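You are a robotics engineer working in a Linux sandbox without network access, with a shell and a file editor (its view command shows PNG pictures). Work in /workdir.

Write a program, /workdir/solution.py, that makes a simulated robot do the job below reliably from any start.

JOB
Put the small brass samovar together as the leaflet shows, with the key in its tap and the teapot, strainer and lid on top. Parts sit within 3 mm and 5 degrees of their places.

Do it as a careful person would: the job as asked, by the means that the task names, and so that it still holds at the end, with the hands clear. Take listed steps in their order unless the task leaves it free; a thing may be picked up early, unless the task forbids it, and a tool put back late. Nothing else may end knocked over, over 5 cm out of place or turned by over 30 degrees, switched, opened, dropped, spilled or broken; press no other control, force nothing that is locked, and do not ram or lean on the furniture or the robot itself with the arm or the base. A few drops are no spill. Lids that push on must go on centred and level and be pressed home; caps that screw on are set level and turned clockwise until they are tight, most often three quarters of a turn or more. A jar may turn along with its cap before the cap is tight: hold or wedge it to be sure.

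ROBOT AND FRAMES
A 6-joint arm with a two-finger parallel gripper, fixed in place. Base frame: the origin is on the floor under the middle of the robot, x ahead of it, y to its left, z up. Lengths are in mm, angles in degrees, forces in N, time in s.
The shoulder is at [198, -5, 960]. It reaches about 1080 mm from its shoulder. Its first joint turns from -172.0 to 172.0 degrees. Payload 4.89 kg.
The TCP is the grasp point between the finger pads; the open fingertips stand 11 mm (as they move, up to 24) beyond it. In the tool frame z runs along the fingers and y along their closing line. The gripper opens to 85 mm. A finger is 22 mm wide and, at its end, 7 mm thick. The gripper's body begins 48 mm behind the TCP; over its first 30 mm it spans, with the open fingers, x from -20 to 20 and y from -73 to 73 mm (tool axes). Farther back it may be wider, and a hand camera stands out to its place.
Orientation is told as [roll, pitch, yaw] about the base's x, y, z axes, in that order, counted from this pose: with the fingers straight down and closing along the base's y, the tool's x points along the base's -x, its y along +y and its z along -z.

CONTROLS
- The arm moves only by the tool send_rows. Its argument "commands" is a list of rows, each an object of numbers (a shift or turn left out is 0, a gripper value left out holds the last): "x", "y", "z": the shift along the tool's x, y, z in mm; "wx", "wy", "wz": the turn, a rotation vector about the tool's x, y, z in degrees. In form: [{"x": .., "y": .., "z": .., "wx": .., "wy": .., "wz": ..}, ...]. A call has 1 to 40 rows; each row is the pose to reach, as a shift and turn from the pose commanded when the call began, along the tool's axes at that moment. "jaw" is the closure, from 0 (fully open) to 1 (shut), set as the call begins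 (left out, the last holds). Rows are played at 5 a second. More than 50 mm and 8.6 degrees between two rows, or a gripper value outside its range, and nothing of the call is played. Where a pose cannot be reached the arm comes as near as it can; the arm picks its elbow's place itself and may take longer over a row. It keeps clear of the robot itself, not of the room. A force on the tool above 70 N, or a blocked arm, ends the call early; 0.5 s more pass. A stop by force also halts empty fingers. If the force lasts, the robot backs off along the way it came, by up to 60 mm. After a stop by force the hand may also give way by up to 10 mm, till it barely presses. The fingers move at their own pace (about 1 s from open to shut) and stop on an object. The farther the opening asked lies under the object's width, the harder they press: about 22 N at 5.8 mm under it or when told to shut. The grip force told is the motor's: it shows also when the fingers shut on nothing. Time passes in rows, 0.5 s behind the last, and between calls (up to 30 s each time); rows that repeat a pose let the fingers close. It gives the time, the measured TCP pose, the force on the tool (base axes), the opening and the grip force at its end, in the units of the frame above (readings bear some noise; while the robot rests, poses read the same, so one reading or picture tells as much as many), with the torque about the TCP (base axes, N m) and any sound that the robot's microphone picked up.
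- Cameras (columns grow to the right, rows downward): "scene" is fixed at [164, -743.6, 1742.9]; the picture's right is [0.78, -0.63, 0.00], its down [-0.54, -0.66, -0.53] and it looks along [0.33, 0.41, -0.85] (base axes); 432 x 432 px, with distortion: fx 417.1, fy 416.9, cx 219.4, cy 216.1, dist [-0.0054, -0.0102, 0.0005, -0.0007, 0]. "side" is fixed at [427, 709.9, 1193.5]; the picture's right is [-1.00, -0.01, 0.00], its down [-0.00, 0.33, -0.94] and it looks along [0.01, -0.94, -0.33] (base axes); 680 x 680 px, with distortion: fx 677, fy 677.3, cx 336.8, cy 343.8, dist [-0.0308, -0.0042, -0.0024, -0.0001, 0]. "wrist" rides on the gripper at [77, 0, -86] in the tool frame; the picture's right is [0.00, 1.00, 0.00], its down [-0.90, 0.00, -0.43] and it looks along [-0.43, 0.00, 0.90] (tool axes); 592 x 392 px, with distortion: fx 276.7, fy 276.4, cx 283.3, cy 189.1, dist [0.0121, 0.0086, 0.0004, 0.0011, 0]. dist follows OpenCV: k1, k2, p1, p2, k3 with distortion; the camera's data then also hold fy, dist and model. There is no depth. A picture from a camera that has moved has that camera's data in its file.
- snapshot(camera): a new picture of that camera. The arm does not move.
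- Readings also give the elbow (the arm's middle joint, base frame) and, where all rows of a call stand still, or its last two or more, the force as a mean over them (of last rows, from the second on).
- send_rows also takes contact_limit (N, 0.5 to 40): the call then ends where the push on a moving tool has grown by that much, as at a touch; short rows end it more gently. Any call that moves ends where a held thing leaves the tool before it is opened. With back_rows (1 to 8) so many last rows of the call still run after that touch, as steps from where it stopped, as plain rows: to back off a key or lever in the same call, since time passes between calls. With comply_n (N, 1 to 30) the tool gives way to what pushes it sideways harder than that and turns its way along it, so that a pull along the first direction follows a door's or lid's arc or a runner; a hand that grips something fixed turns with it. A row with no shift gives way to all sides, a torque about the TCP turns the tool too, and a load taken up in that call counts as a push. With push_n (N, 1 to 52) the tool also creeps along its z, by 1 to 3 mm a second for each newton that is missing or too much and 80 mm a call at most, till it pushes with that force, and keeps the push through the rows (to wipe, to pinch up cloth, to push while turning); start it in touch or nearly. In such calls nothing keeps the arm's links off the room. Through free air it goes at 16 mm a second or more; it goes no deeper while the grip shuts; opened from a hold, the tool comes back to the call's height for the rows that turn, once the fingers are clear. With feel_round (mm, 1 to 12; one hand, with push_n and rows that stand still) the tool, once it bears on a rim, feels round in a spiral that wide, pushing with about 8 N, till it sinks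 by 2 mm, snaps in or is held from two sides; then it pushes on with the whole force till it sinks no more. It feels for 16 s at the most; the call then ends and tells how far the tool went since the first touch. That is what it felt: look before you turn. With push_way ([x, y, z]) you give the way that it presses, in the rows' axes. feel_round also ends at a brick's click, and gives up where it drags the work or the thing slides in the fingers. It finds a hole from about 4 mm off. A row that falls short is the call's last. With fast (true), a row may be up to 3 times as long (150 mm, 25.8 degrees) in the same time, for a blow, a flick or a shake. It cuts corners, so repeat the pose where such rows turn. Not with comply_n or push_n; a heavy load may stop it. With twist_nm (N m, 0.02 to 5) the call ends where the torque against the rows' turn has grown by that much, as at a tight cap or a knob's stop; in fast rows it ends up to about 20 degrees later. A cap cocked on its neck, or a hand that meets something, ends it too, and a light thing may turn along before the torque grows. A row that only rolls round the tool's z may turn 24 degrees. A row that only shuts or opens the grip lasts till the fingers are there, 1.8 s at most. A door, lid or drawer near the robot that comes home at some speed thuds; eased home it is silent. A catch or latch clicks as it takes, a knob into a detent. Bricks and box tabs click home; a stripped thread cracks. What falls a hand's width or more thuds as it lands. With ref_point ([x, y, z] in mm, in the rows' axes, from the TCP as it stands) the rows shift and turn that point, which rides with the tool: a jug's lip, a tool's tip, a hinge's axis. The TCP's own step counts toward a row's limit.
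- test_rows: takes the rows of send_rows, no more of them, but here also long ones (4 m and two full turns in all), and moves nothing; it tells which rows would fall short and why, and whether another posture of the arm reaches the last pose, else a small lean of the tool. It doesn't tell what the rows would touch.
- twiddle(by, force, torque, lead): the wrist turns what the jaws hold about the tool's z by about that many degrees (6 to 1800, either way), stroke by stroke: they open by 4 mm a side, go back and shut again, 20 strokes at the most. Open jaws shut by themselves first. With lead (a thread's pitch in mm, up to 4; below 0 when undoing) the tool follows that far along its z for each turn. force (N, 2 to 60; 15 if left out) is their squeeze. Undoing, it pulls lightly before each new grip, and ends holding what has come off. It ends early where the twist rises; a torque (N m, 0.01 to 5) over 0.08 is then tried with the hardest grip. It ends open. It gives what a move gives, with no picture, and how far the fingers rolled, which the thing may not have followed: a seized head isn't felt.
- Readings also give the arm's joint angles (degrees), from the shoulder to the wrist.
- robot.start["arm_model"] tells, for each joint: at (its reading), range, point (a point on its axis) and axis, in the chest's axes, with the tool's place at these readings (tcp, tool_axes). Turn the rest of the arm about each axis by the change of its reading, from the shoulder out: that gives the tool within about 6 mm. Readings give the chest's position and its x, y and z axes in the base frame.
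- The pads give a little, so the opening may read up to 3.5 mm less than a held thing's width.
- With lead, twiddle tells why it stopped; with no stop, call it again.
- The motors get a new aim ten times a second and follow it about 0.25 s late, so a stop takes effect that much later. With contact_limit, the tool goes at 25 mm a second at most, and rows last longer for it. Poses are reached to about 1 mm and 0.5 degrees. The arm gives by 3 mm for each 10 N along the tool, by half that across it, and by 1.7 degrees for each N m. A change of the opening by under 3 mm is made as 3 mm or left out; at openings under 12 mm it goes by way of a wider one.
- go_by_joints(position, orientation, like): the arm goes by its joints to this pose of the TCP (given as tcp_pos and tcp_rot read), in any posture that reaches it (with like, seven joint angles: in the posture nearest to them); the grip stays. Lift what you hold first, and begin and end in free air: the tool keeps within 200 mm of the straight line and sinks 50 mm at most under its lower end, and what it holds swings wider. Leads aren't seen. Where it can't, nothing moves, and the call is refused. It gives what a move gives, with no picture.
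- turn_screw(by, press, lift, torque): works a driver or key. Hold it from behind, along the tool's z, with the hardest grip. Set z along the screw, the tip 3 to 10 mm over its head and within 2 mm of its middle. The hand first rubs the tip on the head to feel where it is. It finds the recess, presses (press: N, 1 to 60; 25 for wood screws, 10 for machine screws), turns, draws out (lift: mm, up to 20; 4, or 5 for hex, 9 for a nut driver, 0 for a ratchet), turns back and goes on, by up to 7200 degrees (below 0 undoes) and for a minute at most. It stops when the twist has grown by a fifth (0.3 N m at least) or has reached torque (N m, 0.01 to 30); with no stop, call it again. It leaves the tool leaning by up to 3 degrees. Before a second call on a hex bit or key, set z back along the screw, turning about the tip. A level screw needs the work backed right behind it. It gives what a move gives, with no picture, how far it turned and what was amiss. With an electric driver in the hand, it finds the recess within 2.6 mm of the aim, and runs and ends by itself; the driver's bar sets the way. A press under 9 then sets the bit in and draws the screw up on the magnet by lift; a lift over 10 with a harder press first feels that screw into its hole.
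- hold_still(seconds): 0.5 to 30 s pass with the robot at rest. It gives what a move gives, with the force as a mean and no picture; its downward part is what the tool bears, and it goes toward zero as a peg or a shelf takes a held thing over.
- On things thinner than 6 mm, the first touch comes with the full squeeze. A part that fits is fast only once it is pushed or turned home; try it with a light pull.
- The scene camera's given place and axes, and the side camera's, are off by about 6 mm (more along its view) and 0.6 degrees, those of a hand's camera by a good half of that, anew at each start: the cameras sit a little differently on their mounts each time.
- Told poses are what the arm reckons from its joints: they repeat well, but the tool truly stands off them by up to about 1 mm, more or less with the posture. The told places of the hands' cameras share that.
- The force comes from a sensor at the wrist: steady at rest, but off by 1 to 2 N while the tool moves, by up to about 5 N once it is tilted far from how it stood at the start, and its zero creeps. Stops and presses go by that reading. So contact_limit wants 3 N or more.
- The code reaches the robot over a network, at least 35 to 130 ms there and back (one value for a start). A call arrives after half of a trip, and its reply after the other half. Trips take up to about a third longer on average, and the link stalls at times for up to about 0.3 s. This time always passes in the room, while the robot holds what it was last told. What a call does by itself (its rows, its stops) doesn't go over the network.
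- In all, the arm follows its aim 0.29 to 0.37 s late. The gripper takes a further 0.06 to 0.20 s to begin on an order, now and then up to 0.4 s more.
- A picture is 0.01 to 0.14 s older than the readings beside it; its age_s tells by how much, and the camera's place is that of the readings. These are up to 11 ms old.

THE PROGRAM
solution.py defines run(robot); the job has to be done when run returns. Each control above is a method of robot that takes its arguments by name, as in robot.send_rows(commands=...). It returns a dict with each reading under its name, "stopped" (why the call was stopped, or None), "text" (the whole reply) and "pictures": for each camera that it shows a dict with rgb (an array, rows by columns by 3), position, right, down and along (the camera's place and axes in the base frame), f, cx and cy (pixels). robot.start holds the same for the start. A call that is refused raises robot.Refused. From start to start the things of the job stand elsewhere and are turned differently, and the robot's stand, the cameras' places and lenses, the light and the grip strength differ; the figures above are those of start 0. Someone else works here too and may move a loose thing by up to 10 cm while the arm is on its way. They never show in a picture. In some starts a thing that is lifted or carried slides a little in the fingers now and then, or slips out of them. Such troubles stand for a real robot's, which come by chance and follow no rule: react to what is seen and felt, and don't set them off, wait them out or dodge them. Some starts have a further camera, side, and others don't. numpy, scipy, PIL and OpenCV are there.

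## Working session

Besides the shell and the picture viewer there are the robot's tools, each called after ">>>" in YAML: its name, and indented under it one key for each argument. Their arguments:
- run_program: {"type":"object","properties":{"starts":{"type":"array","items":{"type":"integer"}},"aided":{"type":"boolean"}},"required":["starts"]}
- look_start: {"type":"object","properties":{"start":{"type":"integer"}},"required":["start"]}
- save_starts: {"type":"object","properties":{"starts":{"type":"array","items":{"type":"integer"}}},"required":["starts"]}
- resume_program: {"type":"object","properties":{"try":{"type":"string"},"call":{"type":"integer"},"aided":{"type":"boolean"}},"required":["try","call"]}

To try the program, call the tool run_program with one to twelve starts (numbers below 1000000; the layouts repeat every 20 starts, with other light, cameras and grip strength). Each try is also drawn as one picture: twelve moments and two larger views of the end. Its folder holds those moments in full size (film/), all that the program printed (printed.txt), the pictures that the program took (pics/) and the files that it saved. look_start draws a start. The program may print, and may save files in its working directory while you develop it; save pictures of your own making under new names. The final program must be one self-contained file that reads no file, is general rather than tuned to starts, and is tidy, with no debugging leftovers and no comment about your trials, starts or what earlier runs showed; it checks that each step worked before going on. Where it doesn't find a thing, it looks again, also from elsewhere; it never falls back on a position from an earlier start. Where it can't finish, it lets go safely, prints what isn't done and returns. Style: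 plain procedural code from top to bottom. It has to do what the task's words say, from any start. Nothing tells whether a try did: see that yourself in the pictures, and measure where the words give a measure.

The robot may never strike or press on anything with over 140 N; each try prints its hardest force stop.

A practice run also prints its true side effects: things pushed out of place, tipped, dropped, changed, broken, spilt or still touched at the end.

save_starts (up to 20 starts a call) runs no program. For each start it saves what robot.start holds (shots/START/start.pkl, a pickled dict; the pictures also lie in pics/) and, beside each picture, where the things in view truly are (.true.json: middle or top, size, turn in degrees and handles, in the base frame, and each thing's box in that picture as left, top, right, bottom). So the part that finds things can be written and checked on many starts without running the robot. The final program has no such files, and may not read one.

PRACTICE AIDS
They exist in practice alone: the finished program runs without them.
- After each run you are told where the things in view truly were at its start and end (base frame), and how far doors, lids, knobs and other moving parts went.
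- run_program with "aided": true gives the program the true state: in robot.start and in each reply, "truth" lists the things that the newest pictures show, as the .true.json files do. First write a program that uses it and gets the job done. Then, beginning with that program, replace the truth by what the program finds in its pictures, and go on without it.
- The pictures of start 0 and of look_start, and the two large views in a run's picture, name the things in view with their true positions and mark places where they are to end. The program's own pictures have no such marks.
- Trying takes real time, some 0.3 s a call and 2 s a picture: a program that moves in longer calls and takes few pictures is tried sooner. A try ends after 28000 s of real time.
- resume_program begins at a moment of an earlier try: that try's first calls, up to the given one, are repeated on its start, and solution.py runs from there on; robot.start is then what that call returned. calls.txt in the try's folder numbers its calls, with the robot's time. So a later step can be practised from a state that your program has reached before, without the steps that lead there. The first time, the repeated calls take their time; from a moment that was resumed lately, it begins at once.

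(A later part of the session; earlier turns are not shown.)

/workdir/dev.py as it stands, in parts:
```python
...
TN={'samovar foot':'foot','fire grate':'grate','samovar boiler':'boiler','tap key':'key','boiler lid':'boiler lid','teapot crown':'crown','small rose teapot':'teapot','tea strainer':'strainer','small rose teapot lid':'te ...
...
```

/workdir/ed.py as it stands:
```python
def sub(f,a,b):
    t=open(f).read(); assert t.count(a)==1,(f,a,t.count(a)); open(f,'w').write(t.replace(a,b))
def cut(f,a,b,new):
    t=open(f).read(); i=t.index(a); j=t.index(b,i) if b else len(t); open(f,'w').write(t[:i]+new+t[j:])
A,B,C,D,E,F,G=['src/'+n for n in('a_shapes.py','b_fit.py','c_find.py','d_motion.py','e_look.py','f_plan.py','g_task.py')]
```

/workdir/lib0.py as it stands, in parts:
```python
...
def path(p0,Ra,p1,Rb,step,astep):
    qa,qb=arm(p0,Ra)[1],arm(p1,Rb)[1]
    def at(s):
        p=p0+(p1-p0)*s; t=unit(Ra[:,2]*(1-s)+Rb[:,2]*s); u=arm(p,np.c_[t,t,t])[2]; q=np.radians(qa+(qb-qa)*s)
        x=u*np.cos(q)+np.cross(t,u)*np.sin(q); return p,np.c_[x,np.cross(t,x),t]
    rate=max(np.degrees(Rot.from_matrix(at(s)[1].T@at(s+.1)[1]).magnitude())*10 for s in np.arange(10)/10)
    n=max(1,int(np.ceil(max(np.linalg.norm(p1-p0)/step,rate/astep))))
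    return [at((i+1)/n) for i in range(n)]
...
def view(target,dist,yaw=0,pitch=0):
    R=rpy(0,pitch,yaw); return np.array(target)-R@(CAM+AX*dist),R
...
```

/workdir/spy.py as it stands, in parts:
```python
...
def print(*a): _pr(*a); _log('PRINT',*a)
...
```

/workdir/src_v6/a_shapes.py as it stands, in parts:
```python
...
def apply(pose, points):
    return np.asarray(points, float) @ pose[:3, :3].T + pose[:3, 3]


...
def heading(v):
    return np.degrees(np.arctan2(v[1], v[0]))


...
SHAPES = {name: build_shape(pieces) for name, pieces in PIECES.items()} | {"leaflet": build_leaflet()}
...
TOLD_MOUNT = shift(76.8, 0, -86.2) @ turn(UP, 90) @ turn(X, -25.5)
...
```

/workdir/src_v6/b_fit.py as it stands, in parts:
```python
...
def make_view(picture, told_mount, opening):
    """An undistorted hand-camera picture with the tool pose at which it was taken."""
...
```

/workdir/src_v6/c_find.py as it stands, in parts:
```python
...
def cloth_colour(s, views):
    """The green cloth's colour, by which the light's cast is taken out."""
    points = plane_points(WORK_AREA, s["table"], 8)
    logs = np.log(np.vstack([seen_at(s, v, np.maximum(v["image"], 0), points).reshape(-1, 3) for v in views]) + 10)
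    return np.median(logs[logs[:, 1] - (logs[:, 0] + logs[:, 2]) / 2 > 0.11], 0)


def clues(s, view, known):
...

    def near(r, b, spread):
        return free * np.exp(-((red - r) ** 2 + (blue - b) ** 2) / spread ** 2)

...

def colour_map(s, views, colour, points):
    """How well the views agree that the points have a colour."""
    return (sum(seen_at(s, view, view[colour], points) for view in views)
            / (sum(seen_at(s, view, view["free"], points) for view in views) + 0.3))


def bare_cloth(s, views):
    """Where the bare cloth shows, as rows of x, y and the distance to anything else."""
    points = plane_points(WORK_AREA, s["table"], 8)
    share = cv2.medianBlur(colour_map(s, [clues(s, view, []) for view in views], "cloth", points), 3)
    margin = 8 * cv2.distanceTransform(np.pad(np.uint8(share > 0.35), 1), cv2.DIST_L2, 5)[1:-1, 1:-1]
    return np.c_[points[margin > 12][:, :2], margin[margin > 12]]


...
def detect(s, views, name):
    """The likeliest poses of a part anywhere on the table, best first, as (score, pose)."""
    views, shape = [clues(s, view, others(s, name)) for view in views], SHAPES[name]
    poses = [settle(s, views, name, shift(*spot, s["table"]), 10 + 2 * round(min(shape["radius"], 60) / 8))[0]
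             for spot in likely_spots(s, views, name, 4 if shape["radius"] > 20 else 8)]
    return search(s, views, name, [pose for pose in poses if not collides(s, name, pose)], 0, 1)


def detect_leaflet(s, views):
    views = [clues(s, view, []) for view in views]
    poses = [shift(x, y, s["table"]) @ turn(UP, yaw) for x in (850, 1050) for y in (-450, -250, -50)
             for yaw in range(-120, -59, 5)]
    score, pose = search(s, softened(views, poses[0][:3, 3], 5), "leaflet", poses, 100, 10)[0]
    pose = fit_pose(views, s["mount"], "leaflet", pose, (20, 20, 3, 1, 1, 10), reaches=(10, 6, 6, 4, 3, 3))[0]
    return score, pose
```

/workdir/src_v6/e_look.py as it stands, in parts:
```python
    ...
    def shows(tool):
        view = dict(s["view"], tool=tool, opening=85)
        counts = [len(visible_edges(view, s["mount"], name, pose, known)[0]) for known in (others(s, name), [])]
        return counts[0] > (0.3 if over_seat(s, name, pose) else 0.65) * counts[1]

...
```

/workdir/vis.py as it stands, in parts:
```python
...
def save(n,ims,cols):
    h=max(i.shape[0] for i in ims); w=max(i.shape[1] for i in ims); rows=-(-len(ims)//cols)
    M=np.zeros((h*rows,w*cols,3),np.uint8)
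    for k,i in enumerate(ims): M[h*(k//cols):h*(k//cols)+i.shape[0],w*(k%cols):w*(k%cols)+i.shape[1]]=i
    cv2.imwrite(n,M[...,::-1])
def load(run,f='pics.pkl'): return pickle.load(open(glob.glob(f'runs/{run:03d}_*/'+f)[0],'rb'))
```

>>> run_program:
  starts: [200,201,202,203,204,205,206,207,208,209]

```text
start 200: the program ran to its end; ended at 523 s after 277 calls; force stops 0; side effects: none; picture: runs/032_start200/film.png
truly, at the start (base frame, mm): samovar foot middle [617.0, -257.0, 763.0], turned 7.0 degrees; fire grate middle [409.0, -433.0, 763.0], turned 145.0 degrees; samovar boiler middle [444.0, 132.0, 819.0], turned -72.0 degrees; tap key middle [444.0, -68.0, 774.0], turned 157.0 degrees; boiler lid middle [550.0, -427.0, 768.0], turned -80.0 degrees; teapot crown middle [572.0, -100.0, 767.0], turned 168.0 degrees; small rose teapot middle [468.0, -654.0, 781.0], turned 97.0 degrees; tea strainer middle [556.0, -640.0, 767.0], turned -91.0 degrees; small rose teapot lid middle [646.0, -700.0, 761.0], turned -42.0 degrees; blue felt board middle [534.0, 16.0, 755.0], turned -98.0 degrees
truly, at the end (base frame, mm): samovar foot middle [617.0, -257.0, 763.0], turned 7.0 degrees; fire grate middle [618.0, -256.0, 793.0], turned 149.0 degrees; samovar boiler middle [594.0, -248.0, 872.0], turned -111.0 degrees; tap key middle [545.0, -229.0, 852.0], turned 69.0 degrees; boiler lid middle [618.0, -257.0, 919.0], turned -111.0 degrees; teapot crown middle [618.0, -257.0, 945.0], turned 128.0 degrees; small rose teapot middle [618.0, -255.0, 986.0], turned -110.0 degrees; tea strainer middle [618.0, -256.0, 1002.0], turned -62.0 degrees; small rose teapot lid middle [617.0, -256.0, 1029.0], turned -20.0 degrees; samovar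 leaflet middle [841.0, -263.0, 873.0], turned -98.0 degrees
The samovar is put together.

start 201: the program ran to its end; ended at 530 s after 279 calls; force stops 0; side effects: none; picture: runs/032_start201/film.png
truly, at the start (base frame, mm): samovar foot middle [644.0, -333.0, 763.0], turned -10.0 degrees; fire grate middle [396.0, -456.0, 763.0], turned 111.0 degrees; samovar boiler middle [633.0, 91.0, 819.0], turned 49.0 degrees; tap key middle [447.0, 148.0, 765.0], turned -14.0 degrees; boiler lid middle [610.0, -490.0, 768.0], turned -90.0 degrees; teapot crown middle [560.0, -133.0, 763.0], turned 22.0 degrees; small rose teapot middle [446.0, -657.0, 781.0], turned 16.0 degrees; tea strainer middle [565.0, -635.0, 767.0], turned -90.0 degrees; small rose teapot lid middle [643.0, -588.0, 765.0], turned 89.0 degrees; blue felt board middle [575.0, 15.0, 755.0], turned -103.0 degrees
truly, at the end (base frame, mm): samovar foot middle [644.0, -333.0, 763.0], turned -10.0 degrees; fire grate middle [645.0, -334.0, 793.0], turned 72.0 degrees; samovar boiler middle [627.0, -315.0, 872.0], turned -139.0 degrees; tap key middle [592.0, -274.0, 852.0], turned -140.0 degrees; boiler lid middle [644.0, -333.0, 919.0], turned 40.0 degrees; teapot crown middle [644.0, -334.0, 945.0], turned 130.0 degrees; small rose teapot middle [646.0, -332.0, 986.0], turned -139.0 degrees; tea strainer middle [644.0, -334.0, 1002.0], turned -69.0 degrees; small rose teapot lid middle [644.0, -334.0, 1029.0], turned 109.0 degrees; samovar leaflet middle [867.0, -174.0, 873.0], turned -90.0 degrees
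The samovar is put together.

start 202: the program ran to its end; ended at 533 s after 279 calls; force stops 0; side effects: none; picture: runs/032_start202/film.png
truly, at the start (base frame, mm): samovar foot middle [651.0, -240.0, 763.0], turned -168.0 degrees; fire grate middle [508.0, -458.0, 766.0], turned 175.0 degrees; samovar boiler middle [627.0, -9.0, 819.0], turned 142.0 degrees; tap key middle [463.0, 56.0, 774.0], turned -107.0 degrees; boiler lid middle [610.0, -440.0, 768.0], turned -90.0 degrees; teapot crown middle [451.0, 167.0, 767.0], turned 42.0 degrees; small rose teapot middle [440.0, -604.0, 781.0], turned 169.0 degrees; tea strainer middle [561.0, -652.0, 758.0], turned -126.0 degrees; small rose teapot lid middle [650.0, -618.0, 765.0], turned 105.0 degrees; grey felt board middle [550.0, -500.0, 744.0], turned -90.0 degrees
truly, at the end (base frame, mm): samovar foot middle [651.0, -240.0, 763.0], turned -168.0 degrees; fire grate middle [651.0, -240.0, 793.0], turned 151.0 degrees; samovar boiler middle [627.0, -232.0, 872.0], turned -110.0 degrees; tap key middle [577.0, -213.0, 852.0], turned -111.0 degrees; boiler lid middle [651.0, -240.0, 919.0], turned -111.0 degrees; teapot crown middle [651.0, -240.0, 945.0], turned -29.0 degrees; small rose teapot middle [652.0, -238.0, 986.0], turned -110.0 degrees; tea strainer middle [651.0, -240.0, 1002.0], turned -99.0 degrees; small rose teapot lid middle [651.0, -240.0, 1029.0], turned 135.0 degrees; samovar leaflet middle [873.0, -154.0, 873.0], turned -86.0 degrees
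The samovar is put together.

start 203: the program ran to its end; ended at 568 s after 296 calls; force stops 0; side effects: none; picture: runs/032_start203/film.png
truly, at the start (base frame, mm): samovar foot middle [576.0, -309.0, 763.0], turned -21.0 degrees; fire grate middle [407.0, -489.0, 764.0], turned 125.0 degrees; samovar boiler middle [580.0, 72.0, 819.0], turned -174.0 degrees; tap key middle [440.0, -3.0, 774.0], turned 108.0 degrees; boiler lid middle [564.0, -457.0, 766.0], turned -92.0 degrees; teapot crown middle [405.0, 100.0, 765.0], turned -130.0 degrees; small rose teapot middle [440.0, -695.0, 781.0], turned 139.0 degrees; tea strainer middle [565.0, -685.0, 767.0], turned -90.0 degrees; small rose teapot lid middle [617.0, -596.0, 765.0], turned -106.0 degrees; blue felt board middle [552.0, 18.0, 755.0], turned -91.0 degrees; samovar leaflet middle [844.0, -233.0, 873.0], turned -96.0 degrees
truly, at the end (base frame, mm): samovar foot middle [576.0, -309.0, 763.0], turned -21.0 degrees; fire grate middle [576.0, -309.0, 793.0], turned 101.0 degrees; samovar boiler middle [559.0, -290.0, 872.0], turned -140.0 degrees; tap key middle [525.0, -249.0, 852.0], turned 40.0 degrees; boiler lid middle [576.0, -309.0, 919.0], turned 39.0 degrees; teapot crown middle [576.0, -309.0, 945.0], turned -130.0 degrees; small rose teapot middle [578.0, -307.0, 986.0], turned -140.0 degrees; tea strainer middle [576.0, -309.0, 1002.0], turned -70.0 degrees; small rose teapot lid middle [577.0, -309.0, 1029.0], turned -86.0 degrees; samovar leaflet middle [844.0, -233.0, 873.0], turned -96.0 degrees
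Trying again: the crown slipped out of the fingers.
The samovar is put together.

start 204: the program ran to its end; ended at 848 s after 377 calls; force stops 0; side effects: none; picture: runs/032_start204/film.png
truly, at the start (base frame, mm): samovar foot middle [566.0, -251.0, 763.0], turned 22.0 degrees; fire grate middle [470.0, -477.0, 766.0], turned -98.0 degrees; samovar boiler middle [631.0, 49.0, 819.0], turned -78.0 degrees; tap key middle [573.0, -133.0, 765.0], turned 78.0 degrees; boiler lid middle [628.0, -461.0, 768.0], turned 117.0 degrees; teapot crown middle [485.0, 34.0, 767.0], turned 18.0 degrees; small rose teapot middle [524.0, -617.0, 781.0], turned -90.0 degrees; tea strainer middle [611.0, -690.0, 767.0], turned -132.0 degrees; small rose teapot lid middle [704.0, -678.0, 765.0], turned -147.0 degrees
truly, at the end (base frame, mm): samovar foot middle [566.0, -251.0, 763.0], turned 22.0 degrees; fire grate middle [565.0, -251.0, 793.0], turned -48.0 degrees; samovar boiler middle [549.0, -231.0, 872.0], turned -139.0 degrees; tap key middle [514.0, -190.0, 852.0], turned 40.0 degrees; boiler lid middle [566.0, -251.0, 919.0], turned -140.0 degrees; teapot crown middle [566.0, -251.0, 945.0], turned 34.0 degrees; small rose teapot middle [568.0, -250.0, 986.0], turned -139.0 degrees; tea strainer middle [566.0, -251.0, 1002.0], turned -116.0 degrees; small rose teapot lid middle [566.0, -251.0, 1029.0], turned -127.0 degrees
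Trying again: the grate slipped out of the fingers.
Trying again: the boiler slipped out of the fingers.
Trying again: the boiler slipped out of the fingers.
Trying again: the teapot slipped from its hold.
Trying again: the teapot slipped from its hold.
The samovar is put together.

start 205: the program ran to its end; ended at 206 s after 98 calls; force stops 1, the hardest at 70 N; side effects: none; picture: runs/032_start205/film.png
truly, at the start (base frame, mm): samovar foot middle [688.0, -191.0, 763.0], turned -13.0 degrees; fire grate middle [542.0, -385.0, 766.0], turned -46.0 degrees; samovar boiler middle [730.0, 214.0, 819.0], turned 127.0 degrees; tap key middle [531.0, 25.0, 774.0], turned 114.0 degrees; boiler lid middle [710.0, -440.0, 768.0], turned -90.0 degrees; teapot crown middle [514.0, 208.0, 763.0], turned -55.0 degrees; small rose teapot middle [578.0, -609.0, 781.0], turned -102.0 degrees; tea strainer middle [678.0, -622.0, 767.0], turned 76.0 degrees; small rose teapot lid middle [761.0, -645.0, 760.0], turned 94.0 degrees; blue felt board middle [661.0, 86.0, 755.0], turned -81.0 degrees
truly, at the end (base frame, mm): samovar foot middle [688.0, -191.0, 763.0], turned -13.0 degrees; fire grate middle [688.0, -191.0, 793.0], turned -22.0 degrees; samovar boiler middle [664.0, -182.0, 872.0], turned -110.0 degrees; tap key middle [531.0, 25.0, 774.0], turned 114.0 degrees; boiler lid middle [710.0, -440.0, 768.0], turned -90.0 degrees; teapot crown middle [514.0, 208.0, 763.0], turned -55.0 degrees; small rose teapot middle [578.0, -609.0, 781.0], turned -102.0 degrees; tea strainer middle [678.0, -622.0, 767.0], turned 76.0 degrees; small rose teapot lid middle [761.0, -645.0, 760.0], turned 94.0 degrees; samovar leaflet middle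 [982.0, -250.0, 873.0], turned -91.0 degrees; grey felt board middle [650.0, -500.0, 744.0], turned -90.0 degrees; blue felt board middle [661.0, 86.0, 755.0], turned -81.0 degrees
Stopped: the arm met something on its way (stopped in row 7: the force on the tool passed its limit at 70 N (the readings are from after the stop); the commanded pose is now the measured one). Not put on: key, boiler lid, crown, teapot, strainer, teapot lid.

start 206: the program ran to its end; ended at 526 s after 280 calls; force stops 0; side effects: none; picture: runs/032_start206/film.png
truly, at the start (base frame, mm): samovar foot middle [464.0, -190.0, 763.0], turned -162.0 degrees; fire grate middle [350.0, -380.0, 764.0], turned 53.0 degrees; samovar boiler middle [588.0, 25.0, 819.0], turned 106.0 degrees; tap key middle [435.0, 125.0, 774.0], turned 15.0 degrees; boiler lid middle [497.0, -368.0, 768.0], turned -140.0 degrees; teapot crown middle [373.0, 208.0, 764.0], turned -11.0 degrees; small rose teapot middle [405.0, -634.0, 777.0], turned 75.0 degrees; tea strainer middle [508.0, -578.0, 767.0], turned -92.0 degrees; small rose teapot lid middle [579.0, -624.0, 765.0], turned -109.0 degrees; grey felt board middle [496.0, -492.0, 744.0], turned -92.0 degrees
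truly, at the end (base frame, mm): samovar foot middle [464.0, -190.0, 763.0], turned -162.0 degrees; fire grate middle [465.0, -190.0, 793.0], turned 12.0 degrees; samovar boiler middle [442.0, -177.0, 872.0], turned -120.0 degrees; tap key middle [397.0, -151.0, 852.0], turned 60.0 degrees; boiler lid middle [464.0, -190.0, 919.0], turned -120.0 degrees; teapot crown middle [464.0, -190.0, 945.0], turned -79.0 degrees; small rose teapot middle [466.0, -189.0, 986.0], turned -119.0 degrees; tea strainer middle [465.0, -190.0, 1002.0], turned -73.0 degrees; small rose teapot lid middle [465.0, -190.0, 1029.0], turned -87.0 degrees
The samovar is put together.

start 207: the program ran to its end; ended at 677 s after 352 calls; force stops 0; side effects: none; picture: runs/032_start207/film.png
truly, at the start (base frame, mm): samovar foot middle [622.0, -228.0, 763.0], turned -59.0 degrees; fire grate middle [433.0, -406.0, 763.0], turned 165.0 degrees; samovar boiler middle [595.0, 54.0, 819.0], turned -79.0 degrees; tap key middle [457.0, -38.0, 774.0], turned -168.0 degrees; boiler lid middle [616.0, -412.0, 767.0], turned 126.0 degrees; teapot crown middle [416.0, 34.0, 764.0], turned -152.0 degrees; small rose teapot middle [434.0, -664.0, 781.0], turned -92.0 degrees; tea strainer middle [533.0, -599.0, 767.0], turned 34.0 degrees; small rose teapot lid middle [633.0, -669.0, 765.0], turned 88.0 degrees; grey felt board middle [550.0, -550.0, 744.0], turned -90.0 degrees
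truly, at the end (base frame, mm): samovar foot middle [622.0, -228.0, 763.0], turned -59.0 degrees; fire grate middle [621.0, -228.0, 793.0], turned -146.0 degrees; samovar boiler middle [596.0, -220.0, 872.0], turned -110.0 degrees; tap key middle [547.0, -201.0, 852.0], turned -110.0 degrees; boiler lid middle [621.0, -228.0, 919.0], turned 70.0 degrees; teapot crown middle [622.0, -228.0, 945.0], turned 122.0 degrees; small rose teapot middle [622.0, -226.0, 986.0], turned -110.0 degrees; tea strainer middle [622.0, -228.0, 1002.0], turned -46.0 degrees; small rose teapot lid middle [622.0, -228.0, 1029.0], turned 118.0 degrees; samovar leaflet middle [878.0, -206.0, 873.0], turned -82.0 degrees
Trying again: the boiler lid slipped out of the fingers.
Trying again: the strainer slipped out of the fingers.
The samovar is put together.

start 208: the program ran to its end; ended at 534 s after 276 calls; force stops 0; side effects: none; picture: runs/032_start208/film.png
truly, at the start (base frame, mm): samovar foot middle [603.0, -150.0, 763.0], turned 159.0 degrees; fire grate middle [478.0, -398.0, 766.0], turned 171.0 degrees; samovar boiler middle [597.0, 255.0, 819.0], turned 106.0 degrees; tap key middle [512.0, 92.0, 774.0], turned -88.0 degrees; boiler lid middle [649.0, -380.0, 768.0], turned -89.0 degrees; teapot crown middle [540.0, 4.0, 767.0], turned -43.0 degrees; small rose teapot middle [490.0, -572.0, 781.0], turned 172.0 degrees; tea strainer middle [608.0, -588.0, 762.0], turned -71.0 degrees; small rose teapot lid middle [690.0, -519.0, 765.0], turned -89.0 degrees; grey felt board middle [591.0, -441.0, 744.0], turned -89.0 degrees; blue felt board middle [605.0, 115.0, 755.0], turned -104.0 degrees
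truly, at the end (base frame, mm): samovar foot middle [603.0, -150.0, 763.0], turned 159.0 degrees; fire grate middle [603.0, -150.0, 793.0], turned -149.0 degrees; samovar boiler middle [578.0, -141.0, 872.0], turned -110.0 degrees; tap key middle [528.0, -123.0, 852.0], turned -110.0 degrees; boiler lid middle [602.0, -150.0, 919.0], turned -110.0 degrees; teapot crown middle [602.0, -149.0, 945.0], turned -98.0 degrees; small rose teapot middle [603.0, -148.0, 986.0], turned -110.0 degrees; tea strainer middle [603.0, -150.0, 1002.0], turned -15.0 degrees; small rose teapot lid middle [603.0, -151.0, 1029.0], turned -75.0 degrees
The samovar is put together.

start 209: the program ran to its end; ended at 692 s after 348 calls; force stops 0; side effects: none; picture: runs/032_start209/film.png
truly, at the start (base frame, mm): samovar foot middle [740.0, -197.0, 763.0], turned 20.0 degrees; fire grate middle [604.0, -317.0, 763.0], turned 103.0 degrees; samovar boiler middle [743.0, 176.0, 819.0], turned -114.0 degrees; tap key middle [641.0, 246.0, 774.0], turned 130.0 degrees; boiler lid middle [746.0, -357.0, 768.0], turned 19.0 degrees; teapot crown middle [647.0, 39.0, 765.0], turned -78.0 degrees; small rose teapot middle [634.0, -588.0, 781.0], turned 18.0 degrees; tea strainer middle [751.0, -593.0, 763.0], turned -172.0 degrees; small rose teapot lid middle [802.0, -495.0, 765.0], turned 23.0 degrees; blue felt board middle [706.0, 165.0, 755.0], turned -114.0 degrees
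truly, at the end (base frame, mm): samovar foot middle [696.0, -253.0, 763.0], turned 22.0 degrees; fire grate middle [696.0, -254.0, 793.0], turned 152.0 degrees; samovar boiler middle [673.0, -240.0, 872.0], turned -120.0 degrees; tap key middle [628.0, -214.0, 852.0], turned 60.0 degrees; boiler lid middle [696.0, -254.0, 919.0], turned -120.0 degrees; teapot crown middle [695.0, -254.0, 945.0], turned -133.0 degrees; small rose teapot middle [697.0, -252.0, 986.0], turned -120.0 degrees; tea strainer middle [695.0, -254.0, 1002.0], turned -147.0 degrees; small rose teapot lid middle [695.0, -254.0, 1029.0], turned 29.0 degrees
Trying again: the crown slipped out of the fingers.
Trying again: the crown slipped out of the fingers.
The samovar is put together.
```

```bash
cd /workdir && tail -22 runs/032_start205/calls.txt; ls runs/032_start205/film; ls runs/032_start205/pics | tail -12
```

```text
77 169.3 s send_rows
78 170.7 s send_rows
79 171.9 s send_rows
80 174.3 s send_rows
81 176.4 s send_rows
82 178.4 s send_rows
83 179.9 s send_rows
84 182.3 s send_rows
85 183.7 s send_rows
86 183.7 s snapshot
87 187.3 s send_rows
88 187.4 s snapshot
89 191.4 s send_rows
90 191.4 s snapshot
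91 195.2 s send_rows
92 195.3 s snapshot
93 198.3 s send_rows
94 198.4 s snapshot
95 201.8 s send_rows
96 201.9 s snapshot
97 205.0 s send_rows
98 206.4 s send_rows
00_0s.png
01_13s.png
02_33s.png
03_50s.png
04_93s.png
05_105s.png
06_119s.png
07_135s.png
08_155s.png
09_174s.png
10_195s.png
11_206s.png
105_wrist.json
105_wrist.png
107_wrist.json
107_wrist.png
109_wrist.json
109_wrist.png
112_wrist.json
112_wrist.png
114_wrist.json
114_wrist.png
116_wrist.json
116_wrist.png
```

View /workdir/runs/032_start205/film.png

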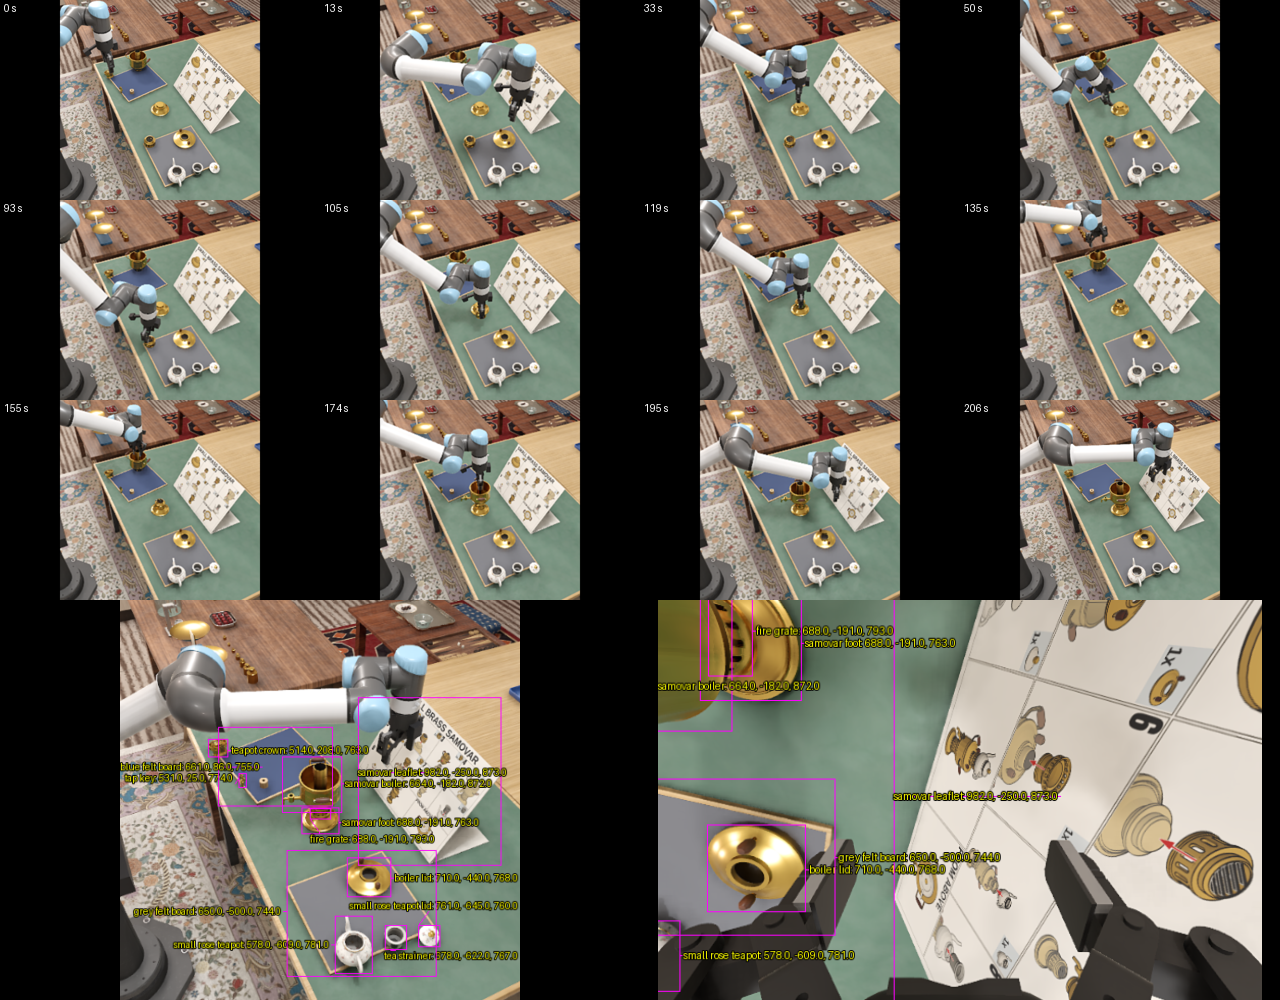

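```bash
cd /workdir && export OMP_NUM_THREADS=1 OPENBLAS_NUM_THREADS=1 && ls runs/032_start205/pics/*.png | wc -l; cat runs/032_start205/pics/116_wrist.json | head -c 700; echo; cat > t31.py <<'EOF'
# offline: survey of an unaided run from its saved pictures
import sys,json
exec(open('dev.py').read())
from PIL import Image
def pics(d):
    out=[]
    for f in sorted(glob.glob(d+'/pics/*_wrist.png'),key=lambda f:int(f.split('/')[-1].split('_')[0]))[1:]:
        p=json.load(open(f[:-3]+'json')); p['rgb']=np.array(Image.open(f).convert('RGB')); out.append(p)
    return out
if __name__=='__main__':
    P=pics(sys.argv[1]); V=[make_view(p,TOLD_MOUNT,85) for p in P]
    s=dict(mount=TOLD_MOUNT,table=740.,poses={},fallen=set(),seated=set(),lost=set()); views=V[:8]
    s["cloth"] = cloth_colour(s, views); s["bare cloth"] = bare_cloth(s, views)
    s["cloth outline"] = cv2.convexHull(np.float32(s["bare cloth"][:, :2]))
    sc,pose=detect_leaflet(s,views); print('leaflet',sc,np.round(pose[:3,3]),heading(pose[:3,0]))
    if sc>.06: s['poses']['leaflet']=pose
    for name in ("boiler", "foot", "boiler lid", "teapot", "crown", "grate", "strainer", "teapot lid", "holder", "key"):
        r=detect(s,views,name); print(name,[(round(float(a),2),np.round(p[:3,3]).tolist()) for a,p in r[:3]])
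        s["poses"].update({name: pose for score, pose in r[:1] if score > (.05 if name=='key' else .17)})
    print([np.round(v['tool'][:3,3]).tolist() for v in V[-7:]])
    Image.fromarray(np.vstack([np.hstack([P[k]['rgb'] for k in r]) for r in((2,3,4),(5,6,7))])).save('/tmp/show.png')
EOF
python3 t31.py runs/032_start205
```

```text
36
{"position": [810.5, -63.2, 1097.1], "right": [0.9381, 0.3461, -0.0011], "down": [0.3132, -0.8474, 0.4287], "along": [0.1474, -0.4025, -0.9034], "f": 276.7, "cx": 283.3, "cy": 189.1, "fy": 276.4, "dist": [0.0121, 0.0086, 0.0004, 0.0011, 0], "model": "radial", "age_s": 0.018}
leaflet 0.06004515810797799 [ 952. -252.  738.] -88.85079607712811
boiler [(0.47, [714.0, 199.0, 744.0]), (0.02, [666.0, -166.0, 740.0]), (0.01, [682.0, -374.0, 749.0])]
foot [(0.52, [692.0, -192.0, 736.0]), (0.24, [714.0, -440.0, 740.0]), (0.09, [514.0, 217.0, 740.0])]
boiler lid [(0.6, [714.0, -442.0, 743.0]), (0.06, [547.0, -386.0, 749.0]), (0.06, [513.0, 205.0, 746.0])]
teapot [(0.12, [591.0, -598.0, 741.0]), (0.06, [656.0, -639.0, 755.0]), (0.05, [957.0, -55.0, 749.0])]
crown [(0.49, [517.0, 205.0, 742.0]), (0.23, [546.0, -388.0, 735.0]), (0.01, [742.0, -638.0, 747.0])]
grate [(0.38, [546.0, -387.0, 742.0]), (0.01, [757.0, -647.0, 747.0]), (0.01, [893.0, -805.0, 747.0])]
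strainer [(0.3, [681.0, -625.0, 744.0]), (0.14, [585.0, -624.0, 753.0]), (0.08, [570.0, -597.0, 738.0])]
teapot lid [(0.06, [564.0, -620.0, 747.0]), (0.06, [571.0, -584.0, 743.0]), (0.02, [798.0, -722.0, 749.0])]
holder [(0.2, [593.0, -1.0, 742.0]), (0.03, [942.0, 104.0, 749.0]), (0.02, [708.0, -442.0, 740.0])]
key [(0.11, [534.0, 26.0, 739.0]), (0.03, [768.0, -650.0, 740.0]), (0.02, [910.0, -804.0, 740.0])]
[[686.0, -191.0, 952.0], [678.0, -185.0, 1010.0], [682.0, -203.0, 1011.0], [870.0, -206.0, 818.0], [884.0, -229.0, 816.0], [780.0, -254.0, 1010.0], [837.0, -135.0, 1011.0]]
```

View /tmp/show.png

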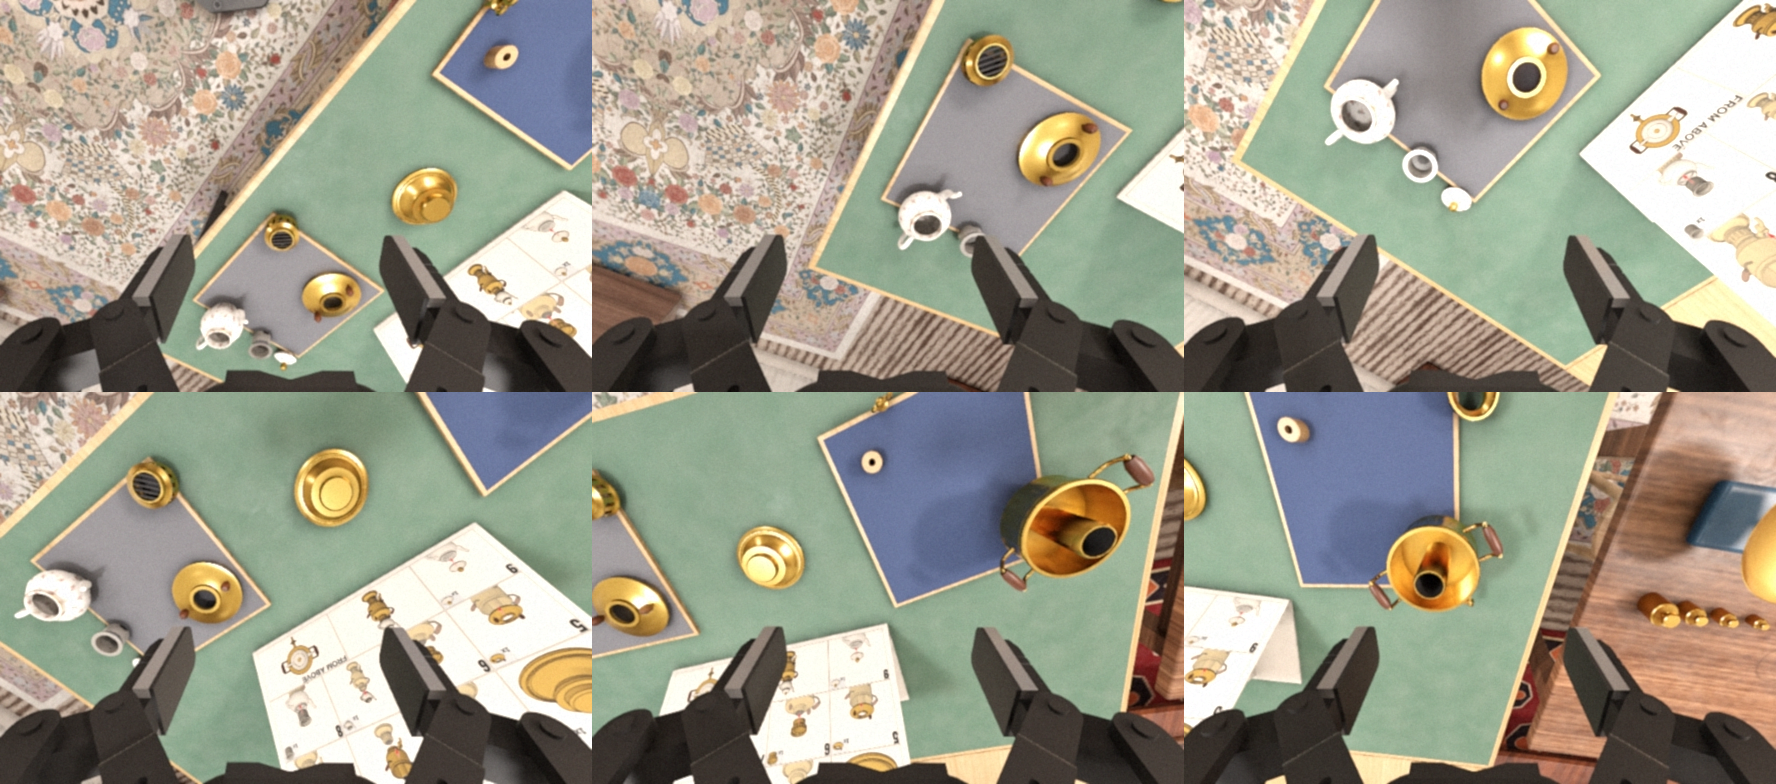

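```bash
cd /workdir && ls runs | wc -l; for d in runs/0*; do n=$(ls $d/pics/*_wrist.png 2>/dev/null | wc -l); echo "$(basename $d) $n $([ -f $d/pics.pkl ] && echo pkl)"; done | awk '$2>=9' | cut -d_ -f1 | sort | uniq -c | tr '\n' ' '; du -sh runs; df -h /workdir | tail -1
```

```text
136
      1 003       1 004       1 005       1 006       1 007       6 009      10 010      10 011       3 012       3 013      12 014       4 015       6 016       4 017       6 018       4 022       6 023      10 024      10 025      10 026       8 027       3 028       1 030       2 031      10 032 9.7G	runs
/dev/vda        252G   13G   69G  16% /
```

```bash
cd /workdir && export OMP_NUM_THREADS=1 OPENBLAS_NUM_THREADS=1 && ls shots | tr '\n' ' '; python3 -c "
import json;print(json.load(open('shots/5/pics/000_scene.true.json')))" | cut -c1-600; cat > t32.py <<'EOF'
# offline: detection margins over all saved surveys.  t32.py OUT [dirs]
import sys,json,os
exec(open('dev.py').read())
from PIL import Image
from multiprocessing import Pool
NM=dict(TN,**{'samovar leaflet':'leaflet'})
def truth(start):
    T={}
    for f in glob.glob(f'shots/{start%20}/pics/*.true.json'):
        j=json.load(open(f))
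        for t in (j if isinstance(j,list) else j['things']):
            if t['name'] in NM: T[NM[t['name']]]=t
    return T
def pics(d,n=8):
    out=[]
    for f in sorted(glob.glob(d+'/pics/*_wrist.png'),key=lambda f:int(f.split('/')[-1].split('_')[0]))[1:n+1]:
        p=json.load(open(f[:-3]+'json')); p['rgb']=np.array(Image.open(f).convert('RGB')); out.append(p)
    return out
def one(d):
    start=int(d.split('start')[1]); T=truth(start); views=[make_view(p,TOLD_MOUNT,85) for p in pics(d)]
    s=dict(mount=TOLD_MOUNT,table=740.,poses={},fallen=set(),seated=set(),lost=set())
    if os.path.exists(d+'/pics.pkl') and int(d[5:8])>=14:
        try: S=pickle.load(open(d+'/pics.pkl','rb'))[0]; cal=dict(mount=S['mount'],table=S['table'])
        except Exception: cal={}
    else: cal={}
    s["cloth"] = cloth_colour(s, views); s["bare cloth"] = bare_cloth(s, views)
    if len(s['bare cloth'])<500: return f'{d[5:]} no cloth'
    s["cloth outline"] = cv2.convexHull(np.float32(s["bare cloth"][:, :2]))
    out=f"{d[5:]:13s} rgb {np.round(np.exp(s['cloth'])-10).astype(int)} cells {len(s['bare cloth'])}"
    def err(n,pose): return np.linalg.norm(apply(pose,[*{'boiler':[0,-24.5]}.get(n,[0,0]),SHAPES[n]['height']/2])[:2]-T[n]['centre'][:2]) if n in T else -1
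    sc,pose=detect_leaflet(s,views); out+=f" leaflet {sc:.2f}/{err('leaflet',pose):.0f}"
    if sc>.06: s['poses']['leaflet']=pose
    s.update(cal)
    if 'quick' not in sys.argv[1]:
      for name in ("boiler", "foot", "boiler lid", "teapot", "crown", "grate", "strainer", "teapot lid", "holder", "key"):
        r=detect(s,views,name) or [(0,np.eye(4))]; e=err(name,r[0][1])
        out+=f" {name.replace(' ','_')} {r[0][0]:.2f}"+(f"!{e:.0f}" if e>25 else '')
        s["poses"].update({name: pose for score, pose in r[:1] if score > (.05 if name=='key' else .17)})
    return out
if __name__=='__main__':
    D={}
    for d in sorted(glob.glob('runs/0*_start*')):
        if int(d[5:8]) in (10,11,14,16,17,18,22,23,24,25,26,27,31) or int(d[5:8])>=32:
            if len(glob.glob(d+'/pics/*_wrist.png'))>=9 and open(d+'/calls.txt').readline().startswith('1 '): D[int(d.split('start')[1])]=d
    with open(sys.argv[1],'w') as f:
        for o in Pool(2).imap(one,['runs/'+a for a in sys.argv[2:]] or list(D.values())): print(o,file=f,flush=True)
EOF
head -2 runs/032_start205/calls.txt; timeout 560 python3 t32.py /tmp/quick0.txt; wc -l /tmp/quick0.txt; sort -t' ' -k1,1 /tmp/quick0.txt | awk '{print $NF, $0}' | sort -n | cut -d' ' -f2- | head -30
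```

```text
0 1 10 100 101 102 103 104 105 106 107 108 109 11 110 111 112 113 114 115 116 117 118 119 12 120 121 122 123 124 125 126 127 128 129 13 130 131 132 133 134 135 136 137 138 139 14 140 141 142 143 144 145 146 147 148 149 15 150 151 152 153 154 155 16 17 18 19 2 3 39 4 5 59 6 7 79 8 9 99 {'time_s': 0.0, 'things': [{'name': 'samovar foot', 'centre': [688.0, -191.0, 763.0], 'size': [104.0, 104.0, 46.0], 'yaw': -13.0, 'tilt': 0, 'foot_top_z': [740.0, 786.0], 'box': [200, 203, 245, 237]}, {'name': 'fire grate', 'centre': [542.0, -385.0, 766.0], 'size': [56.0, 56.0, 34.0], 'yaw': -46.0, 'tilt': 0, 'foot_top_z': [749.0, 783.0], 'box': [307, 191, 332, 214]}, {'name': 'samovar boiler', 'centre': [731.0, 214.0, 819.0], 'size': [172.0, 160.0, 140.0], 'yaw': 127.0, 'tilt': 0, 'foot_top_z': [749.0, 889.0], 'box': [27, 241, 111, 322]}, {'name': 'tap key', 'centre': [531.0, 24.0, 774.0], 's
1 1.0 s send_rows
2 3.5 s send_rows
86 /tmp/quick0.txt
018_start19 no cloth
032_start205  rgb [151 173 147] cells 5096 leaflet 0.06/-1
023_start3    rgb [149 196 184] cells 6285 leaflet 0.08/-1
032_start209  rgb [134 160 140] cells 4882 leaflet 0.12/-1
025_start162  rgb [148 168 147] cells 6718 leaflet 0.14/-1
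010_start49   rgb [134 164 155] cells 4921 leaflet 0.17/-1
011_start57   rgb [111 144 139] cells 7196 leaflet 0.18/7
027_start182  rgb [124 157 148] cells 6549 leaflet 0.19/-1
010_start42   rgb [126 161 147] cells 6665 leaflet 0.20/-1
018_start22   rgb [114 144 133] cells 6688 leaflet 0.20/-1
027_start180  rgb [ 99 126 119] cells 6379 leaflet 0.20/-1
031_start187  rgb [136 160 138] cells 6624 leaflet 0.20/-1
026_start177  rgb [131 166 152] cells 7163 leaflet 0.20/2
027_start186  rgb [114 150 141] cells 7286 leaflet 0.20/5
011_start50   rgb [133 166 155] cells 5058 leaflet 0.21/-1
011_start51   rgb [127 162 152] cells 5231 leaflet 0.21/-1
014_start69   rgb [121 151 131] cells 4862 leaflet 0.21/-1
025_start163  rgb [104 131 116] cells 6139 leaflet 0.21/-1
026_start171  rgb [136 164 145] cells 5349 leaflet 0.21/-1
026_start176  rgb [125 162 152] cells 5704 leaflet 0.21/-1
010_start45   rgb [103 137 129] cells 5083 leaflet 0.22/-1
010_start47   rgb [127 158 146] cells 6502 leaflet 0.22/-1
011_start59   rgb [126 152 138] cells 5703 leaflet 0.22/-1
014_start71   rgb [107 137 122] cells 5221 leaflet 0.22/-1
016_start65   rgb [103 129 114] cells 5206 leaflet 0.22/-1
027_start190  rgb [122 152 136] cells 5055 leaflet 0.22/-1
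027_start193  rgb [124 152 136] cells 5172 leaflet 0.22/-1
032_start204  rgb [151 187 166] cells 6057 leaflet 0.22/-1
010_start43   rgb [120 145 129] cells 6006 leaflet 0.23/-1
011_start58   rgb [125 154 138] cells 5731 leaflet 0.23/-1
```

```bash
cd /workdir && sed 's/\[ /[/' /tmp/quick0.txt | awk '{print $4}' | sort -n | tr '\n' ' '; python3 - <<'EOF'
import glob,numpy as np
from PIL import Image
R=[]
for f in glob.glob('shots/*/pics/000_wrist.png'):
    a=np.array(Image.open(f).convert('RGB')).astype(float)
    R.append((round(np.median(a[340:380,20:110].reshape(-1,3),0).mean()),round((a.min(2)>245).mean(),2),int(f.split('/')[1])))
print(); print(sorted(R))
EOF
```

```text
 114 117 126 129 129 129 131 133 135 135 135 136 137 137 141 141 141 142 142 142 142 144 144 144 144 145 145 145 146 147 147 148 148 148 149 149 149 150 150 151 151 151 152 152 152 153 153 154 154 154 154 154 155 156 156 156 156 157 157 157 157 158 159 160 160 161 161 162 162 162 164 164 164 166 166 167 167 168 168 170 170 171 173 187 196 
[(22, np.float64(0.0), 13), (23, np.float64(0.0), 113), (24, np.float64(0.0), 120), (25, np.float64(0.0), 18), (25, np.float64(0.0), 124), (26, np.float64(0.0), 105), (26, np.float64(0.0), 122), (26, np.float64(0.0), 136), (26, np.float64(0.0), 154), (28, np.float64(0.0), 130), (29, np.float64(0.0), 123), (30, np.float64(0.0), 141), (30, np.float64(0.0), 152), (31, np.float64(0.0), 134), (31, np.float64(0.0), 135), (32, np.float64(0.0), 114), (32, np.float64(0.0), 125), (32, np.float64(0.0), 127), (33, np.float64(0.0), 11), (33, np.float64(0.0), 12), (33, np.float64(0.0), 119), (33, np.float64(0.0), 148), (34, np.float64(0.0), 0), (34, np.float64(0.0), 2), (34, np.float64(0.0), 15), (34, np.float64(0.0), 17), (34, np.float64(0.0), 99), (34, np.float64(0.0), 110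), (34, np.float64(0.0), 111), (34, np.float64(0.0), 116), (34, np.float64(0.0), 132), (34, np.float64(0.0), 140), (34, np.float64(0.0), 143), (35, np.float64(0.0), 118), (35, np.float64(0.0), 133), (35, np.float64(0.0), 137), (35, np.float64(0.03), 104), (36, np.float64(0.0), 16), (36, np.float64(0.0), 108), (36, np.float64(0.0), 109), (36, np.float64(0.0), 117), (36, np.float64(0.0), 129), (36, np.float64(0.0), 144), (36, np.float64(0.0), 146), (37, np.float64(0.0), 4), (37, np.float64(0.0), 9), (37, np.float64(0.0), 10), (37, np.float64(0.0), 79), (37, np.float64(0.0), 100), (37, np.float64(0.0), 101), (37, np.float64(0.0), 112), (37, np.float64(0.0), 121), (37, np.float64(0.0), 150), (37, np.float64(0.01), 6), (38, np.float64(0.01), 39), (39, np.float64(0.0), 131), (39, np.float64(0.0), 145), (39, np.float64(0.0), 151), (40, np.float64(0.0), 155), (40, np.float64(0.01), 5), (41, np.float64(0.0), 106), (41, np.float64(0.0), 128), (41, np.float64(0.0), 139), (41, np.float64(0.0), 142), (41, np.float64(0.07), 115), (43, np.float64(0.0), 7), (43, np.float64(0.01), 1), (44, np.float64(0.0), 107), (44, np.float64(0.0), 138), (44, np.float64(0.0), 153), (44, np.float64(0.01), 8), (44, np.float64(0.01), 14), (46, np.float64(0.01), 103), (47, np.float64(0.0), 59), (47, np.float64(0.0), 102), (48, np.float64(0.04), 3), (49, np.float64(0.01), 126), (50, np.float64(0.02), 149), (53, np.float64(0.0), 147), (113, np.float64(0.67), 19)]
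```

```bash
cd /workdir && export OMP_NUM_THREADS=1 OPENBLAS_NUM_THREADS=1 && python3 - <<'EOF'
import glob,pickle,json
L={}
for d in glob.glob('runs/02[56]_start*'):
    P=pickle.load(open(d+'/pics.pkl','rb'))[1]; T=P[7]['T']
    L[int(d.split('start')[1])%20]={k:v for k,v in T.items()}
json.dump(L,open('layouts.json','w')); print({k:(v['leaflet']['centre'][:2],v['leaflet']['yaw'],v['leaflet']['size']) if 'leaflet' in v else None for k,v in sorted(L.items())})
t=open('t32.py').read()
t=t.replace("    return T\n","    for k,v in json.load(open('layouts.json'))[str(start%20)].items(): T.setdefault(k,v)\n    return T\n",1); open('t32.py','w').write(t)
import sys; sys.path.insert(0,'/workdir')
from ed import *
cut(C,'''    def near(r, b, spread):''','\n\n\ndef colour_map','''    def near(r, b, spread, burnt=np.zeros(3, bool)):
        """Likeness to a colour. A burnt-out channel may truly be brighter than it shows."""
        misses = [miss * ~np.where(miss < 0, burnt[..., k], burnt[..., 1]) for k, miss in ((0, red - r), (2, blue - b))]
        return free * np.exp(-(misses[0] ** 2 + misses[1] ** 2) / spread ** 2)

    return dict(view, free=free, edges=view["edges"] * free[..., None], cloth=near(0, 0, 0.07),
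                brass=free * np.clip((-blue - 0.08) / 0.15, 0, 1) * (red > 0.1), wood=near(0.45, -0.03, 0.14),
                pale=near(0.205, 0.085, 0.055, view["image"] > 243), pine=near(0.3, -0.02, 0.09))''')
EOF
timeout 560 python3 t32.py /tmp/quick1.txt; wc -l /tmp/quick1.txt; awk '{print $NF, $0}' /tmp/quick1.txt | sort -n | cut -d' ' -f2- | head -12; echo; awk '{split($NF,a,"/"); print a[2], $0}' /tmp/quick1.txt | sort -rn | cut -d' ' -f2- | head -12
```

```text
{0: ([841.0, -263.0], -98.0, [420.0, 193.0, 265.0]), 1: ([867.0, -175.0], -90.0, [420.0, 193.0, 265.0]), 2: ([873.0, -154.0], -86.0, [420.0, 193.0, 265.0]), 3: ([844.0, -233.0], -96.0, [420.0, 193.0, 265.0]), 4: ([918.0, -358.0], -91.0, [420.0, 193.0, 265.0]), 5: ([949.0, -250.0], -89.0, [420.0, 193.0, 265.0]), 6: ([842.0, -221.0], -100.0, [420.0, 193.0, 265.0]), 7: ([878.0, -206.0], -82.0, [420.0, 193.0, 265.0]), 8: ([930.0, -68.0], -103.0, [420.0, 193.0, 265.0]), 9: ([1038.0, -231.0], -79.0, [420.0, 193.0, 265.0]), 10: ([1017.0, -307.0], -75.0, [420.0, 193.0, 265.0]), 11: ([955.0, -167.0], -88.0, [420.0, 193.0, 265.0]), 12: ([884.0, -197.0], -97.0, [420.0, 193.0, 265.0]), 13: None, 14: ([941.0, -67.0], -89.0, [420.0, 193.0, 265.0]), 15: ([831.0, -236.0], -100.0, [420.0, 193.0, 265.0]), 16: ([985.0, -92.0], -89.0, [420.0, 193.0, 265.0]), 17: ([827.0, -230.0], -78.0, [420.0, 193.0, 265.0]), 18: ([901.0, -426.0], -102.0, [420.0, 193.0, 265.0]), 19: ([993.0, -69.0], -105.0, [420.0, 193.0, 265.0])}
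86 /tmp/quick1.txt
018_start19 no cloth
032_start209  rgb [134 160 140] cells 4882 leaflet 0.13/5
011_start57   rgb [111 144 139] cells 7196 leaflet 0.18/7
010_start49   rgb [134 164 155] cells 4921 leaflet 0.19/4
018_start22   rgb [114 144 133] cells 6688 leaflet 0.20/2
027_start180  rgb [ 99 126 119] cells 6379 leaflet 0.20/4
027_start182  rgb [124 157 148] cells 6549 leaflet 0.20/4
025_start163  rgb [104 131 116] cells 6139 leaflet 0.21/1
026_start177  rgb [131 166 152] cells 7163 leaflet 0.21/2
025_start162  rgb [148 168 147] cells 6718 leaflet 0.21/4
027_start186  rgb [114 150 141] cells 7286 leaflet 0.21/5
014_start69   rgb [121 151 131] cells 4862 leaflet 0.21/6

018_start19 no cloth
032_start200  rgb [123 154 137] cells 6303 leaflet 0.25/13
014_start63   rgb [118 145 127] cells 6069 leaflet 0.27/11
011_start59   rgb [126 152 138] cells 5703 leaflet 0.22/10
025_start167  rgb [127 151 131] cells 6583 leaflet 0.25/9
025_start164  rgb [129 162 148] cells 6074 leaflet 0.24/9
023_start39   rgb [139 171 150] cells 5764 leaflet 0.25/9
011_start58   rgb [125 154 138] cells 5731 leaflet 0.23/9
011_start56   rgb [126 153 133] cells 5763 leaflet 0.27/9
010_start43   rgb [120 145 129] cells 6006 leaflet 0.23/9
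032_start207  rgb [126 161 144] cells 6401 leaflet 0.27/8
026_start174  rgb [119 142 125] cells 6325 leaflet 0.26/8
```

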